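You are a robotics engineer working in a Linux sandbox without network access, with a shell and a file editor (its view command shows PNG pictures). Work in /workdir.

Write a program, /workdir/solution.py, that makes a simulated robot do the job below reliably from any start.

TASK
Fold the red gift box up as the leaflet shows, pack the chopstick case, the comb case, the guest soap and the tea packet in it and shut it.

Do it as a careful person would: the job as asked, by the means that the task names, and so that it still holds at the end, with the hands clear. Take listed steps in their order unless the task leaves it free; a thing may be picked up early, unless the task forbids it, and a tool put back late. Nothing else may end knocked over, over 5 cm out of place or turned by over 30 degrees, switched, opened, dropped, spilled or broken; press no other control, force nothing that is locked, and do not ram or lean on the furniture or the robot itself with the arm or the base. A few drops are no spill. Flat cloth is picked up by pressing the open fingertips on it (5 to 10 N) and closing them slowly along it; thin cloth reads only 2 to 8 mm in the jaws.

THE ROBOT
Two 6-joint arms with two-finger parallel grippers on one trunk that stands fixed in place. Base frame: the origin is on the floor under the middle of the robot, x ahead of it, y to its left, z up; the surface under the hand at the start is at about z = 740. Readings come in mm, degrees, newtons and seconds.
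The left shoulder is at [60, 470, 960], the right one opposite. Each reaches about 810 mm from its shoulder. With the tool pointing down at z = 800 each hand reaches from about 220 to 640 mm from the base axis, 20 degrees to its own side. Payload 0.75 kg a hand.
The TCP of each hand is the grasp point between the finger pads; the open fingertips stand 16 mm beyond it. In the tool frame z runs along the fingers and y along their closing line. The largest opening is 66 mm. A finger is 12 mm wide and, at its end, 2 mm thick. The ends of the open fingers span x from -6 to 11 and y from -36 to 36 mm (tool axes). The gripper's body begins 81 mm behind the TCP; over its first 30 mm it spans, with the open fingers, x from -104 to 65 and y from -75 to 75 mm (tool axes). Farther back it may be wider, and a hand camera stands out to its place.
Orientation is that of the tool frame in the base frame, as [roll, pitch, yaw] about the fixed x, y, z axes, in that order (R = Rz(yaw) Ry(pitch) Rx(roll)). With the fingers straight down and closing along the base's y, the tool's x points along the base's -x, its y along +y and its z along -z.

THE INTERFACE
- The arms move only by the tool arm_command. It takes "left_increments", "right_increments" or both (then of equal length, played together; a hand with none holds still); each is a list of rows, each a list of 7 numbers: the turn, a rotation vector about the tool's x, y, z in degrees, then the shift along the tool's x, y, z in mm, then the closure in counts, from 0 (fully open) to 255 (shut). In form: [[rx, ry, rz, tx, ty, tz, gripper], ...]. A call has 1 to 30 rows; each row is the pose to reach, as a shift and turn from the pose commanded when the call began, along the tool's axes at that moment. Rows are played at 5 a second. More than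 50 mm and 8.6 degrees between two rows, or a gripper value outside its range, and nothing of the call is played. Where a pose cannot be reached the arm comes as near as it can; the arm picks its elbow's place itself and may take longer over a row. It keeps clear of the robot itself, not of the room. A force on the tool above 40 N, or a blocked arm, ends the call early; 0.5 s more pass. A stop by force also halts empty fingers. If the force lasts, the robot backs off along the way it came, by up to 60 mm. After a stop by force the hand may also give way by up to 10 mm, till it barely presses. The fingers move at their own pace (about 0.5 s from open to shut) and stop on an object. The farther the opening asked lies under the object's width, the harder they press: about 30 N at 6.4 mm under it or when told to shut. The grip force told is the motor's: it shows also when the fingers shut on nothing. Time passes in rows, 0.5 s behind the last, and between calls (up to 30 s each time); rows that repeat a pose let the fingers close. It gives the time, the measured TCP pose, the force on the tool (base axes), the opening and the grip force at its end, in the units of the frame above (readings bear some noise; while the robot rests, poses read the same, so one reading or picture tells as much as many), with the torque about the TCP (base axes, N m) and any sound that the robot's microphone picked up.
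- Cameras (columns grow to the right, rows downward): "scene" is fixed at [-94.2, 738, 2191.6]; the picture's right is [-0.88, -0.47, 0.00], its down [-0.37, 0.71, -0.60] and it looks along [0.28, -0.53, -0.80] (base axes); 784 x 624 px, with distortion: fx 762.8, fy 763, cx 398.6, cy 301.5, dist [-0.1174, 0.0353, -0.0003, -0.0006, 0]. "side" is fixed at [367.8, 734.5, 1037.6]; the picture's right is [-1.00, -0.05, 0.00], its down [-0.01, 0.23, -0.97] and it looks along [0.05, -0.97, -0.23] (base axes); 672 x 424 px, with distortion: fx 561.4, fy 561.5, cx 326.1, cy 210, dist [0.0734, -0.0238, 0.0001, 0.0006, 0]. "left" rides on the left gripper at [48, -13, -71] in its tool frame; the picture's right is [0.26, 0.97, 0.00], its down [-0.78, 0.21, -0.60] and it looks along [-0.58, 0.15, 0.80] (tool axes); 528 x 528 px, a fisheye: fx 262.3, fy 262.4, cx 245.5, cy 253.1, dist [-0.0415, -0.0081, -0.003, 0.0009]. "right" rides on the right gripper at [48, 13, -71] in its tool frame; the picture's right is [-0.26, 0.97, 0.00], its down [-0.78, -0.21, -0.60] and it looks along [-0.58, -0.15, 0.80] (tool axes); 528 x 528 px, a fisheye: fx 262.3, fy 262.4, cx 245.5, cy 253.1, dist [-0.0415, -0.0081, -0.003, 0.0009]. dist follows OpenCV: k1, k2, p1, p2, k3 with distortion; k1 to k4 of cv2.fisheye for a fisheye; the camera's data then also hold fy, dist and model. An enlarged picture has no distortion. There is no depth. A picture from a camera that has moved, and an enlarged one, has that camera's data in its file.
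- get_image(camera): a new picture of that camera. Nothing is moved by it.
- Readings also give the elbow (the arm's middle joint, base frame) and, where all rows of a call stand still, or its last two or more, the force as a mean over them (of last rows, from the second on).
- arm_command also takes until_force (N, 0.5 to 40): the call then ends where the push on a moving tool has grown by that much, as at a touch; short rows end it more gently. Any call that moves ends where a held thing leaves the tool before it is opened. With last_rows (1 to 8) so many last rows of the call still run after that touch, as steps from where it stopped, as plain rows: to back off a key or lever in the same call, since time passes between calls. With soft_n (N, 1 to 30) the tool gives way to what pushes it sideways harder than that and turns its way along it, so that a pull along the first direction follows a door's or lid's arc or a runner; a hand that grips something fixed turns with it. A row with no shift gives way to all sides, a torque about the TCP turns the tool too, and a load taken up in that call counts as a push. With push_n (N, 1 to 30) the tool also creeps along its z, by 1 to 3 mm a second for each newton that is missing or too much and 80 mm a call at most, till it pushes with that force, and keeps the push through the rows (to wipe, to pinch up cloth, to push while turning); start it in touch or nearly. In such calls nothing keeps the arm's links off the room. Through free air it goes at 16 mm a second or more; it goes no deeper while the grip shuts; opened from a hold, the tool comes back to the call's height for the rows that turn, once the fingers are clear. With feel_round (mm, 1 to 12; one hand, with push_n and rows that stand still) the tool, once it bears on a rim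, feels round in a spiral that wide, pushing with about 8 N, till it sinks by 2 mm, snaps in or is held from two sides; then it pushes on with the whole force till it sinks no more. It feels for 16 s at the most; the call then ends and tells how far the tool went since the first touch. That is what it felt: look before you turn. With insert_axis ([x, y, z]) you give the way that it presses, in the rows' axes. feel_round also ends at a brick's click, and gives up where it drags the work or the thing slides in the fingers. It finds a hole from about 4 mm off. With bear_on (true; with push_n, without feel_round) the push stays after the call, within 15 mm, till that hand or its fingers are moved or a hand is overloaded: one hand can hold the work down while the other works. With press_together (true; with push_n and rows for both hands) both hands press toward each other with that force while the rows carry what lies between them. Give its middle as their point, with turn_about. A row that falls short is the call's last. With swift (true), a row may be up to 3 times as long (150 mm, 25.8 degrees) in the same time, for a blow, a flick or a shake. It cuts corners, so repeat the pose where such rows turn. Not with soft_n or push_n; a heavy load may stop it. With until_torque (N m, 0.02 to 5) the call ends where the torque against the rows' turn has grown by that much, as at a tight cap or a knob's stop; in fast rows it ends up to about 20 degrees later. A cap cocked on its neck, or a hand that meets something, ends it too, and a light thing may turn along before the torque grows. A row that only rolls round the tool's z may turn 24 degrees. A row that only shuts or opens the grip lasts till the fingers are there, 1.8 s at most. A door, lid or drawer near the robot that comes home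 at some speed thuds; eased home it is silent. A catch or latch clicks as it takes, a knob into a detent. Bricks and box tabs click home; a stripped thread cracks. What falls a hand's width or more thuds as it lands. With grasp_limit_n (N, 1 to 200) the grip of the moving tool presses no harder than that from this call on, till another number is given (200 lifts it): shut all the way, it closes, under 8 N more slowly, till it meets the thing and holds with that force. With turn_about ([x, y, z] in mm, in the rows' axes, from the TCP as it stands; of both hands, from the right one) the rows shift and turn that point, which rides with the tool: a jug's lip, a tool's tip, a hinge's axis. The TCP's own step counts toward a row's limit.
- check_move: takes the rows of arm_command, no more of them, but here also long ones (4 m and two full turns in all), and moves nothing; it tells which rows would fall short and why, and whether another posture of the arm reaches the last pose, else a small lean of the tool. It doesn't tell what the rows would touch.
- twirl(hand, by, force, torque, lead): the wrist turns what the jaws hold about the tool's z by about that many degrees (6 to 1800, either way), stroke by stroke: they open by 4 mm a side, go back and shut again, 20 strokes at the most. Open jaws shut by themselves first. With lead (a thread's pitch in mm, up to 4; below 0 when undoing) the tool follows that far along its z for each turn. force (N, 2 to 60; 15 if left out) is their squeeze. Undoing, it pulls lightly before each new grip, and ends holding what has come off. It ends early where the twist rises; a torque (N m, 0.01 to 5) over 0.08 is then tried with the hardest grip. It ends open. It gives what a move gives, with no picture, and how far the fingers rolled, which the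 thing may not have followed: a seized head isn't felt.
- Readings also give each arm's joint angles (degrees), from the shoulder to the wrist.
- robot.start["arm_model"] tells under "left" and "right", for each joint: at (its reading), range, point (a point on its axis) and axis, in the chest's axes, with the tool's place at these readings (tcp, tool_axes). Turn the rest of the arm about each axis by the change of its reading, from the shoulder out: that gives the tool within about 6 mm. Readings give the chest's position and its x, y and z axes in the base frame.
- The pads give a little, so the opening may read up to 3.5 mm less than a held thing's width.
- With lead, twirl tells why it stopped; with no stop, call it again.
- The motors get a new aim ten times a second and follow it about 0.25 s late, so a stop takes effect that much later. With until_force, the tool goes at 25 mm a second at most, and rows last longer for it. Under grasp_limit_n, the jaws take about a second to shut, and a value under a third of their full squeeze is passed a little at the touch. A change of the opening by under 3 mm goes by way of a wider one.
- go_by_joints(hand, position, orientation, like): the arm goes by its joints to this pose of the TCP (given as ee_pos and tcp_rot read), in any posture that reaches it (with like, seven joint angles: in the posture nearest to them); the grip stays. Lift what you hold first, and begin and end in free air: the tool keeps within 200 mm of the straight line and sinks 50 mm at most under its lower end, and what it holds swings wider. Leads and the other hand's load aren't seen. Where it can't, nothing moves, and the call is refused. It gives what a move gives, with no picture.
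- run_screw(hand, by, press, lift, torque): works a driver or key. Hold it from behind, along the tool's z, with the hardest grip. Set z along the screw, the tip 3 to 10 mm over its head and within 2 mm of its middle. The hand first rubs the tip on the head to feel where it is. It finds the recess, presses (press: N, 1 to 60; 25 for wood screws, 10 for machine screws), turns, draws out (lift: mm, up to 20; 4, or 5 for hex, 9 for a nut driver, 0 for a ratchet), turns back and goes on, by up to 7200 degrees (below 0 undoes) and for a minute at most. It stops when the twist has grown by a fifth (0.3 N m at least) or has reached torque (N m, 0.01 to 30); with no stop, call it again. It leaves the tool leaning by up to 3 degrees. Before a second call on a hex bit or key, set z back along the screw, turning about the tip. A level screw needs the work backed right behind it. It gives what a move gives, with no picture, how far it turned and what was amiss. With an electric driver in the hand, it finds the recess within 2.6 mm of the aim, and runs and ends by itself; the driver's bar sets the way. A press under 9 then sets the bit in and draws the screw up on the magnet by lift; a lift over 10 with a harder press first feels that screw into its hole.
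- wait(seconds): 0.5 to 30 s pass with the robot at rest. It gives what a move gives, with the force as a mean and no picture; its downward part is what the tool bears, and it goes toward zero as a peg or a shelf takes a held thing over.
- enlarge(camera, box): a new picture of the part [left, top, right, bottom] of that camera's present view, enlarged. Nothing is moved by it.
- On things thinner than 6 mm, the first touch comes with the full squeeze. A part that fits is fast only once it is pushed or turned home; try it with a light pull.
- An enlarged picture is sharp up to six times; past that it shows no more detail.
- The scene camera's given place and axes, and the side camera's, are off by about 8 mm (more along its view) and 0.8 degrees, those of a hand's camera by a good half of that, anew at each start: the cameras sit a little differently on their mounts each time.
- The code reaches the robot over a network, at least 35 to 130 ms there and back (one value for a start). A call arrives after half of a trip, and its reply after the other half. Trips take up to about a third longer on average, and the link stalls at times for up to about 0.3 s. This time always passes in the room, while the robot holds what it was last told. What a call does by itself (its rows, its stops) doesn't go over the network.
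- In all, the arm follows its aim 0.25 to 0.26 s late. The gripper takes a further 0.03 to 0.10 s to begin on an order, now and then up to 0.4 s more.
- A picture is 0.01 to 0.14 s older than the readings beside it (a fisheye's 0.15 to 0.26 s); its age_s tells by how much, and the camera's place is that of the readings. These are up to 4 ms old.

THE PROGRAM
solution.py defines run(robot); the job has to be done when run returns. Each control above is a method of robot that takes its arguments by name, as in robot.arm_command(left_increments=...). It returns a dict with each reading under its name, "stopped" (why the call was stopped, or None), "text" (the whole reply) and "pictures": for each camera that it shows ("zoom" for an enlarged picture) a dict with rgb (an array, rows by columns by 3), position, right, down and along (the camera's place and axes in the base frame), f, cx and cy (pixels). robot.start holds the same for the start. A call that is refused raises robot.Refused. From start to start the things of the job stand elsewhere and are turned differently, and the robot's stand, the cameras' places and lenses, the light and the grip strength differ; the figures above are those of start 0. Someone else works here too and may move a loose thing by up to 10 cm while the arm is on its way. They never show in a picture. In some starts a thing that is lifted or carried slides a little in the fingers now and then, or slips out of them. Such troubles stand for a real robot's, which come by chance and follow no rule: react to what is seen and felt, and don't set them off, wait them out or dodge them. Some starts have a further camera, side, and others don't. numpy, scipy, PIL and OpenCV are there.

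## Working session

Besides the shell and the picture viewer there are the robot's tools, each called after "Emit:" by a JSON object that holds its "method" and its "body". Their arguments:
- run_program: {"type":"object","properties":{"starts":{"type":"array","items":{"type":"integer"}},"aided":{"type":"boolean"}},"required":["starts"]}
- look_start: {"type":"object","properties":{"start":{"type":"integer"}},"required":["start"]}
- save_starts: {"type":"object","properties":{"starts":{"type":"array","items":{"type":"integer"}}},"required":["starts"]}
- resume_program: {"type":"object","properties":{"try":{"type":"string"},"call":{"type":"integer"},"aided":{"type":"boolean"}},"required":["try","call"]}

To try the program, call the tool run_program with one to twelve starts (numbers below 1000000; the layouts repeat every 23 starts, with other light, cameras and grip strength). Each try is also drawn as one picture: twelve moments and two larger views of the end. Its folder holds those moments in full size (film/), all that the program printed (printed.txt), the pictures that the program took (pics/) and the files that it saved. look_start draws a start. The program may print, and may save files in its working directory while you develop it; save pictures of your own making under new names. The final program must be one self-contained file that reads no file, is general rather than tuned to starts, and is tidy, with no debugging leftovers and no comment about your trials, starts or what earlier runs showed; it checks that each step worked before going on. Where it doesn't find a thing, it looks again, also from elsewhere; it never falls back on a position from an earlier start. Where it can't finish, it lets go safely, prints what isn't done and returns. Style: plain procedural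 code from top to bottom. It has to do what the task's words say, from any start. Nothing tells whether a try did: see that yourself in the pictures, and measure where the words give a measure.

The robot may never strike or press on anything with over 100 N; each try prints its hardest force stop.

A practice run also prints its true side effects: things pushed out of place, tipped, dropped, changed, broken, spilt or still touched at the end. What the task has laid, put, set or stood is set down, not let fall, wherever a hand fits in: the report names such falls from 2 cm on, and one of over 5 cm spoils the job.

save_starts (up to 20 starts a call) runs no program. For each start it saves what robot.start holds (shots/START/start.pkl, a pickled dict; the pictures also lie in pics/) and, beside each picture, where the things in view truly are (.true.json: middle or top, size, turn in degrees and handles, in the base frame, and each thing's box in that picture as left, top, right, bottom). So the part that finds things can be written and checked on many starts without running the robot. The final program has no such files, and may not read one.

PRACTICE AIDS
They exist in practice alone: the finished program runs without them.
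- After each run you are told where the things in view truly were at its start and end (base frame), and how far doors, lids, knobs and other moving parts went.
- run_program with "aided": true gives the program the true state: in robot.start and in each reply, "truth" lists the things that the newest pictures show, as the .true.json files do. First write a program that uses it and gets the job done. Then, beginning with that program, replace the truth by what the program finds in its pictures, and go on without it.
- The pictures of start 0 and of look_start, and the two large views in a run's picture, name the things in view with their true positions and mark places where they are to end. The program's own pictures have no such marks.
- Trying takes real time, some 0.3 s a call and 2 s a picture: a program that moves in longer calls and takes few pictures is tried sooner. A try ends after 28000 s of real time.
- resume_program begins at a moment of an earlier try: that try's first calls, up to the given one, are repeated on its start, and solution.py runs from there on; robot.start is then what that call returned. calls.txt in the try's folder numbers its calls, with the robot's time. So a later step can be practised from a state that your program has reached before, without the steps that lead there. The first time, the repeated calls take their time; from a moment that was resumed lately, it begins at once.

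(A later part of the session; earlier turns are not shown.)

```bash
cd /workdir && ls && cmp dev/lib.py dev/clean_070.py && wc -l src/*.py dev/lib.py && ls runs | tail -30
```

```text
build.py
dev
dry.py
lg.sh
pics
runs
sheet.py
shots
solution.py
src
start0
   117 src/a_kin.py
   250 src/b_arm.py
   114 src/c_model.py
   268 src/d_cam.py
   146 src/e_calib.py
   104 src/f_things.py
    99 src/g_air.py
    60 src/g_hold.py
   275 src/h_fold.py
   199 src/i_pack.py
   161 src/j_lid.py
   243 src/m_main.py
  1990 dev/lib.py
  4026 total
067_start128
067_start133
067_start137
067_start98
068_start117
069_start117
070_start138
070_start139
070_start140
070_start141
070_start142
070_start143
070_start144
070_start145
070_start146
070_start147
070_start148
070_start149
071_start148
071_start150
071_start151
071_start152
071_start153
071_start154
071_start155
071_start156
071_start157
071_start158
071_start159
071_start160
```

```bash
cd /workdir && cat src/j_lid.py src/m_main.py
```

```text
# ---------------------------------------------------------------- the lid

def lid_slope():
    return 180 - BOX['back'] - BOX['lid']


def on_lid(slope, r, v, off):
    """The point r along the lid, which rises at that slope from its hinge, off its outer face."""
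    hinge = on_wall(1, BOX['back'], 57, v, 0)
    return hinge + way(-r * cosd(slope) + off * sind(slope), 0, r * sind(slope) + off * cosd(slope))


def on_tuck(slope, bend, d, v, off):
    """The point d along the tuck flap, which is bent by that much, off its outer face."""
    a = slope - bend
    return on_lid(slope, 109, v, 0) + way(-d * cosd(a) + off * sind(a), 0, d * sind(a) + off * cosd(a))


def hold_wall(hand):
    """Pinch a finished side wall and keep it down on the table."""
    R = lean(0, 0, 180)
    travel(hand, at(-28, 98 * SIDE[hand], 90), R, counts(30))
    move(hand, [(at(-28, 98 * SIDE[hand], 30), R)], 80)
    set_grip(hand, SHUT)
    push(hand, -14 * Z)


def leave_wall(hand):
    ARM[hand]['aim'] = read_joints(hand)
    play({hand: [ARM[hand]['aim']] * 3}, {hand: counts(24)}, {hand: np.zeros(3)})
    move(hand, [(aim(hand)[0] * vec(1, 1, 0) + (TABLE + 110) * Z, None)], 80)
    move(hand, [(at(-40, 170 * SIDE[hand], 140), None)])


def bend_tuck(hand):
    """Pinch the tuck flap from the side and roll the wrist to crease it."""
    s, slope = SIDE[hand], lid_slope()

    def pinch(bend, v=72):
        return on_tuck(slope, bend, 30, s * v, 0), rot(way(0, -1), bend + 90 - slope) @ lean(90 * s, 90, 90 * s)

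    p, R = pinch(BOX['tuck'], 150)
    travel(hand, p + 40 * Z, R, counts(50))
    move(hand, [pinch(BOX['tuck'], 110), pinch(BOX['tuck'])], 80)
    set_grip(hand, SHUT)
    path = [pinch(bend) for bend in (25, 50, 75, 100, 112) if bend > BOX['tuck']]
    blend('tuck', 112)  #dev
    move(hand, path, 60)
    rep('tuck over', hand, 'tuck', 'lid', 'back')  #dev
    blend('tuck', 52)  #dev
    move(hand, [pinch(80), pinch(52)], 60)
    blend()  #dev
    BOX['tuck'] = 52
    set_grip(hand, counts(24))
    move(hand, [pinch(52, 115), (pinch(52, 170)[0] + 40 * Z, None)])


def fold_wing(hand):
    """Push the wing far round with the shut fingertips; their way bulges forward, as the lid gives at first."""
    s, name = SIDE[hand], hand + ' wing'

    def pose(angle, off):
        azimuth = np.interp(angle, (0, 40, 80, 155), (74, 80, 90, 104))
        radius = np.interp(angle, (10, 45, 65, 105), (39, 44, 44, 38))
        return on_panel(name, 113 + 48, s * (92.7 + radius), -off, angle), lean(s * azimuth, 62, -90 * s)

    p, R = pose(BOX[name], 16)
    travel(hand, p + way(0, 35 * s, 50), R, SHUT)
    move(hand, [(p, R)], 80)
    path = [pose(angle, 4) for angle in (10, 25, 45, 65, 85, 105, 125, 140, 150) if angle > BOX[name]]
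    STATE['watch'] = name, 'lid', 'back'  #dev
    BOX[name] = 88
    follow(hand, path, 50)
    rest(10)
    follow(hand, [pose(135, 10), pose(110, 10), pose(80, 12)], 80)
    withdraw(hand, 60)
    rep('out', hand, name, 'lid', 'back')  #dev


def steer(slope, bend, d, gap):
    """The left hand astride the lid's corner: one fingertip d along the tuck flap, the other just over the lid."""
    forward = np.degrees(np.arcsin((d * sind(bend) - 4 * cosd(bend) + 2.5) / gap)) - slope
    R = rot(way(0, -1), forward) @ lean(90, np.interp(slope, (35, 85, 95), (12, 52, 60)), -90)
    corner = 5 * abs(R[:, 0] @ way(sind(slope - bend), 0, cosd(slope - bend)))
    return on_tuck(slope, bend, d, 8, 1.5 + corner) + gap / 2 * way(cosd(forward), 0, sind(forward)), R


def back_the_box():
    """Set the right fingertips behind the back wall, so that the box cannot slide away."""
    wrist = unit(way(0.47, -0.6, 0.66))
    across = unit(np.cross(way(1, 0), wrist))
    R = np.stack([np.cross(across, -wrist), across, -wrist], 1)
    if R[:, 0] @ way(1, 0) > 0:
        R = R @ rot(Z, 180)
    p = on_wall(1, BOX['back'], 32, -5, 6)
    travel('right', p + way(40, -130, 50), R, counts(40))
    move('right', [(p + way(18, -30, 15), R)])
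    move('right', [(p, R)], 25)


def fetch_back():
    """Take the box back to its place if a failed try at the lid has dragged it along."""
    if BOX['x'] < LAST_PLACE[0] - 25 and lid_slope() > 70:
        hold_wall('right')
        carry_box('right', LAST_PLACE)
        leave_wall('right')
        look('right', 'lid')


def lead_lid_in():
    """Bring the lid down with the tuck flap bent under it, till that is behind the front wall."""
    start = lid_slope()

    def go(slope, bend, d, gap):
        slope = min(slope, start)
        BOX.update(lid=180 - BOX['back'] - slope, tuck=bend)
        mark('steer %d' % slope)  #dev
        force = (bend > 50) * way(1.2 * cosd(slope), 0, -3.5)
        move('left', [steer(slope, bend, d, gap)], 30, counts(gap), force, True)
        rep('steer %d %d' % (slope, bend), 'left', 'lid', 'tuck', 'left wing', 'right wing', 'back', 'front')  #dev

    p, R = steer(start, 46, 25, 42)
    travel('left', p + way(10, 130, 30), R, counts(42))
    move('left', [(p + way(12, 30, 14), R), (p + way(8, 0, 8), R)])
    for step in ((start, 46, 25, 42), (82, 58, 25, 42), (74, 74, 26, 42), (66, 88, 27, 42), (60, 98, 28, 46)):
        go(*step)
    back_the_box()
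    rep('backed','right')  #dev
    for step in ((50, 105, 29, 46), (40, 107, 30, 50), (30, 107, 31, 50), (18, 105, 31, 50)):
        go(*step)
        sabotage('lid %d' % step[0])  #dev
    dump('entered')  #dev


def shut_lid():
    """Lead the lid in, unless it is in already, and press it home with one fingertip."""
    def on_top(slope, forward, gap):
        p = on_lid(slope, 68, 8, 2) - gap / 2 * way(cosd(forward), 0, sind(forward))
        return p, rot(way(0, -1), forward) @ lean(90, 12, -90)

    if lid_slope() > 22:
        fetch_back()
        lead_lid_in()
    else:
        back_the_box()
        p, R = on_top(20, 13, 58)
        travel('left', p + 40 * Z, R, counts(58))
    for slope, forward, gap in ((13, 13, 58), (7, 2, 66), (-1, -6, 66)):
        BOX.update(lid=180 - BOX['back'] - slope, tuck=85)
        mark('press')  #dev
        move('left', [on_top(slope, forward, gap)], 20, counts(gap), -5 * Z, True)
        rep('press %d' % slope, 'left', 'lid', 'tuck', 'left wing', 'right wing', 'back', 'front')  #dev
    rest(20)
    dump('pressed')  #dev
    move('left', [(aim('left')[0] + 60 * Z, None)], 30, push=0 * Z)
    move('left', [(aim('left')[0] + way(0, 30, 80), None)])
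    withdraw('right', 60)
    look('right', 'lid')
    rest(20)


# ---------------------------------------------------------------- the job

# where the box stands for the walls and the left side, for the right side, and for packing and the lid
FIRST_PLACE, SECOND_PLACE, LAST_PLACE = vec(372, -92, 0), vec(420, 40, 0), vec(345, -25, 0)
WALLS = ('front', 'back')


def take_bearings():
    PARK['left'] = left_parks()[0]
    for hand in SIDE:
        jump(hand, PARK[hand], tool(0, 0, 0))
    pictures = calibrate_all()
    calibrated(pictures)  #dev
    for name in ITEMS:
        place = find_item(name, [pictures[k] for k in (0, 9, 10, 11, 20, 21, 22)])
        if place is not None:
            LYING[name] = place
    survey(pictures)
    for name in ITEMS:
        if name not in LYING:
            seek(name)


def clear_the_way(margin=12):
    """Lay aside what lies on the blank or where the box and the hands will move, as far as a free hand can."""
    swept = [card_points({**BOX, **dict(zip(BOX, place))})[:, :2] for place in slide_path(FIRST_PLACE)]
    busy = np.vstack([*swept, patch(350, 480, 110, 170), patch(345, 395, -355, -305), patch(450, 460, -390, -320),
                      patch(250, 260, -285, -265)])
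    roomy = np.vstack([busy, patch(250, 350, 60, 120), patch(480, 620, 60, 170)])
    for name in reversed(ITEMS):
        if name in LYING and nearest_hand(LYING[name]) in free_hands():
            for points in (roomy, busy)[margin < 12:]:
                if distance_to(name, LYING[name], points).min() > margin or shift(name, points):
                    break


def attempt(what, action, *hands):
    """Run an action and give its result; if the robot stops it, get the hands clear."""
    try:
        return action()
    except Stopped as stop:
        print('stopped while trying to %s: %s' % (what, stop))
        for hand in hands:
            get_clear(hand)
        return None


def achieve(what, hand, action, loose, done, tries=3):
    """Do something to the box and look; repeat that till the look shows it done."""
    for _ in range(tries):
        clear_the_way(2)
        attempt(what, action, hand)
        look(hand, *loose)
        if done():
            return
        print('NOT DONE', what)  #dev
    raise Failed('could not ' + what)


def place_blank():
    for slack in (1, 1, 1, 1.4, 2):
        look('right')
        if np.all(np.abs(box_place() - FIRST_PLACE) < slack * vec(4, 7, 2.5)):
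            return
        clear_the_way(2)
        attempt('slide the blank', lambda: slide_box(FIRST_PLACE), *SIDE)
    raise Failed('the blank does not slide into place')


def raise_right_flap():
    press({'left': (0, 10, tool(90, 35, 10))}, 18)
    look('right')
    achieve('raise the right flap', 'right', lambda: lift_flap('right'), ['right top'], lambda: BOX['right top'] > 18, 4)


def crease_front():
    achieve('crease the front wall', 'right', lambda: crease_wall('front'), ('front', 'right top'), lambda: BOX['front'] > 13)


def crease_back():
    achieve('crease the back wall', 'right', lambda: crease_wall('back'), (*WALLS, 'right top'), lambda: BOX['back'] > 20)


def raise_back():
    achieve('raise the back wall', 'right', raise_back_wall, WALLS, lambda: BOX['back'] > 72)


def raise_front():
    achieve('raise the front wall', 'right', raise_front_wall, WALLS, lambda: BOX['front'] > 72)


def fold_an_ear(hand, wall):
    name = '%s %s ear' % (hand, wall)
    achieve('fold the ' + name, hand, lambda: fold_ear(hand, wall), (*WALLS, name), lambda: BOX[name] > 78)


def fold_left_ears():
    hold_inside()
    let_go('left', height=70)
    look('left', *WALLS)
    for wall in ('back', 'front'):
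        fold_an_ear('left', wall)
        if wall == 'front':
            free_front_wall()
        achieve('stand the %s wall upright' % wall, 'left', lambda: right_the_wall(wall), WALLS, lambda: BOX[wall] > 79)


def raise_left_flap():
    achieve('raise the left flap', 'left', lambda: lift_flap('left'), ['left top'], lambda: BOX['left top'] > 18, 4)


def lock_side(hand):
    """Roll a side wall in over the ears till it clicks; the hand is left holding it."""
    def roll():
        if BOX[hand + ' outer'] < 10:
            bend_knee(hand)
        else:
            straddle(hand)
        return roll_side(hand)

    for _ in range(3):
        clear_the_way(2)
        if attempt('lock the %s side' % hand, roll, hand):
            return
        print('NOT DONE lock', hand)  #dev
        set_grip(hand, OPEN)
        withdraw(hand, 60, 60)
        shape_flap(hand, min(BOX[hand + ' outer'], 50), 70, 20)
        look(hand, *[hand + part for part in (' outer', ' top', ' inner')])
    raise Failed('the %s side wall does not click home' % hand)


def lock_left_side():
    lock_side('left')


def fold_right_ears():
    let_go('right', height=70)
    look('right', 'back')
    carry_box('left', SECOND_PLACE)
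    look('right', 'back')
    for wall in ('back', 'front'):
        fold_an_ear('right', wall)


def lock_right_side():
    lock_side('right')


def bring_near():
    # the locked ears keep the back wall at this angle
    BOX['back'] = 85.5
    leave_wall('left')
    look('left')
    carry_box('right', LAST_PLACE)
    leave_wall('right')
    look('right')


def pack_things():
    for name in ITEMS:
        transfer(name, lambda: packing_plan(name, (14, 8)))
        if not in_tray(name):
            shift(name, np.vstack([patch(250, 620, -170, 120), patch(440, 620, 120, 170)]))
            transfer(name, lambda: packing_plan(name, (14, 8, 2)))
        if not in_tray(name):
            raise Failed('there is no way to pack the ' + name)
        del LYING[name]
        for hand in SIDE:
            if np.linalg.norm(aim(hand)[0] - vantage_pose(hand)[0]) > 30:
                look(hand)


def fold_tuck():
    hold_wall('right')
    look('left', 'lid')
    achieve('bend the tuck flap', 'left', lambda: bend_tuck('left'), ('lid', 'tuck'), lambda: BOX['tuck'] > 38)


def fold_a_wing(hand):
    """The other hand holds the box meanwhile and then looks, as a wing shows best from the far side."""
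    name, other = hand + ' wing', OTHER[hand]
    for _ in range(3):
        if not ARM[other]['push'].any():
            hold_wall(other)
            look(hand, 'lid')
        attempt('fold the ' + name, lambda: fold_wing(hand), hand)
        look(hand, 'lid')
        leave_wall(other)
        look(other, 'lid', name)
        if BOX[name] > 55:
            BOX[name] = 88
            return
        print('NOT DONE', name)  #dev
    raise Failed('could not fold the ' + name)


def fold_left_wing():
    fold_a_wing('left')


def fold_right_wing():
    fold_a_wing('right')


def close_box():
    achieve('shut the lid', 'left', shut_lid, ['lid'], lambda: lid_slope() < 7)


JOB = (take_bearings, clear_the_way, place_blank, raise_right_flap, crease_front, crease_back, raise_back, raise_front,
       fold_left_ears, raise_left_flap, lock_left_side, fold_right_ears, lock_right_side, bring_near, pack_things,
       fold_tuck, fold_left_wing, fold_right_wing, close_box)


def give_up():
    """Set down what is carried, let go of the box and draw both hands back."""
    for hand in SIDE:
        try:
            if STATE['carrying'] and holds(hand, STATE['carrying']):
                p, R = aim(hand)
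                play({hand: plan(hand, [(vec(p[0], p[1], TABLE + 5), R)], 25)}, until_force=15)
        except (Failed, STATE['robot'].Refused) as trouble:
            print('the %s hand went no lower: %s' % (hand, trouble))
        try:
            get_clear(hand)
            park(hand)
        except (Failed, STATE['robot'].Refused) as trouble:
            print('the %s hand is not back in its place: %s' % (hand, trouble))


def run(robot):
    begin(robot)
    for number, step in enumerate(JOB):
        try:
            step()
        except (Failed, robot.Refused) as trouble:
            print('Gave up: %s.' % trouble)
            print('Not done: %s.' % ', '.join(left.__name__.replace('_', ' ') for left in JOB[number:]))
            give_up()
            return
    print('The box is folded, packed and shut.')
```

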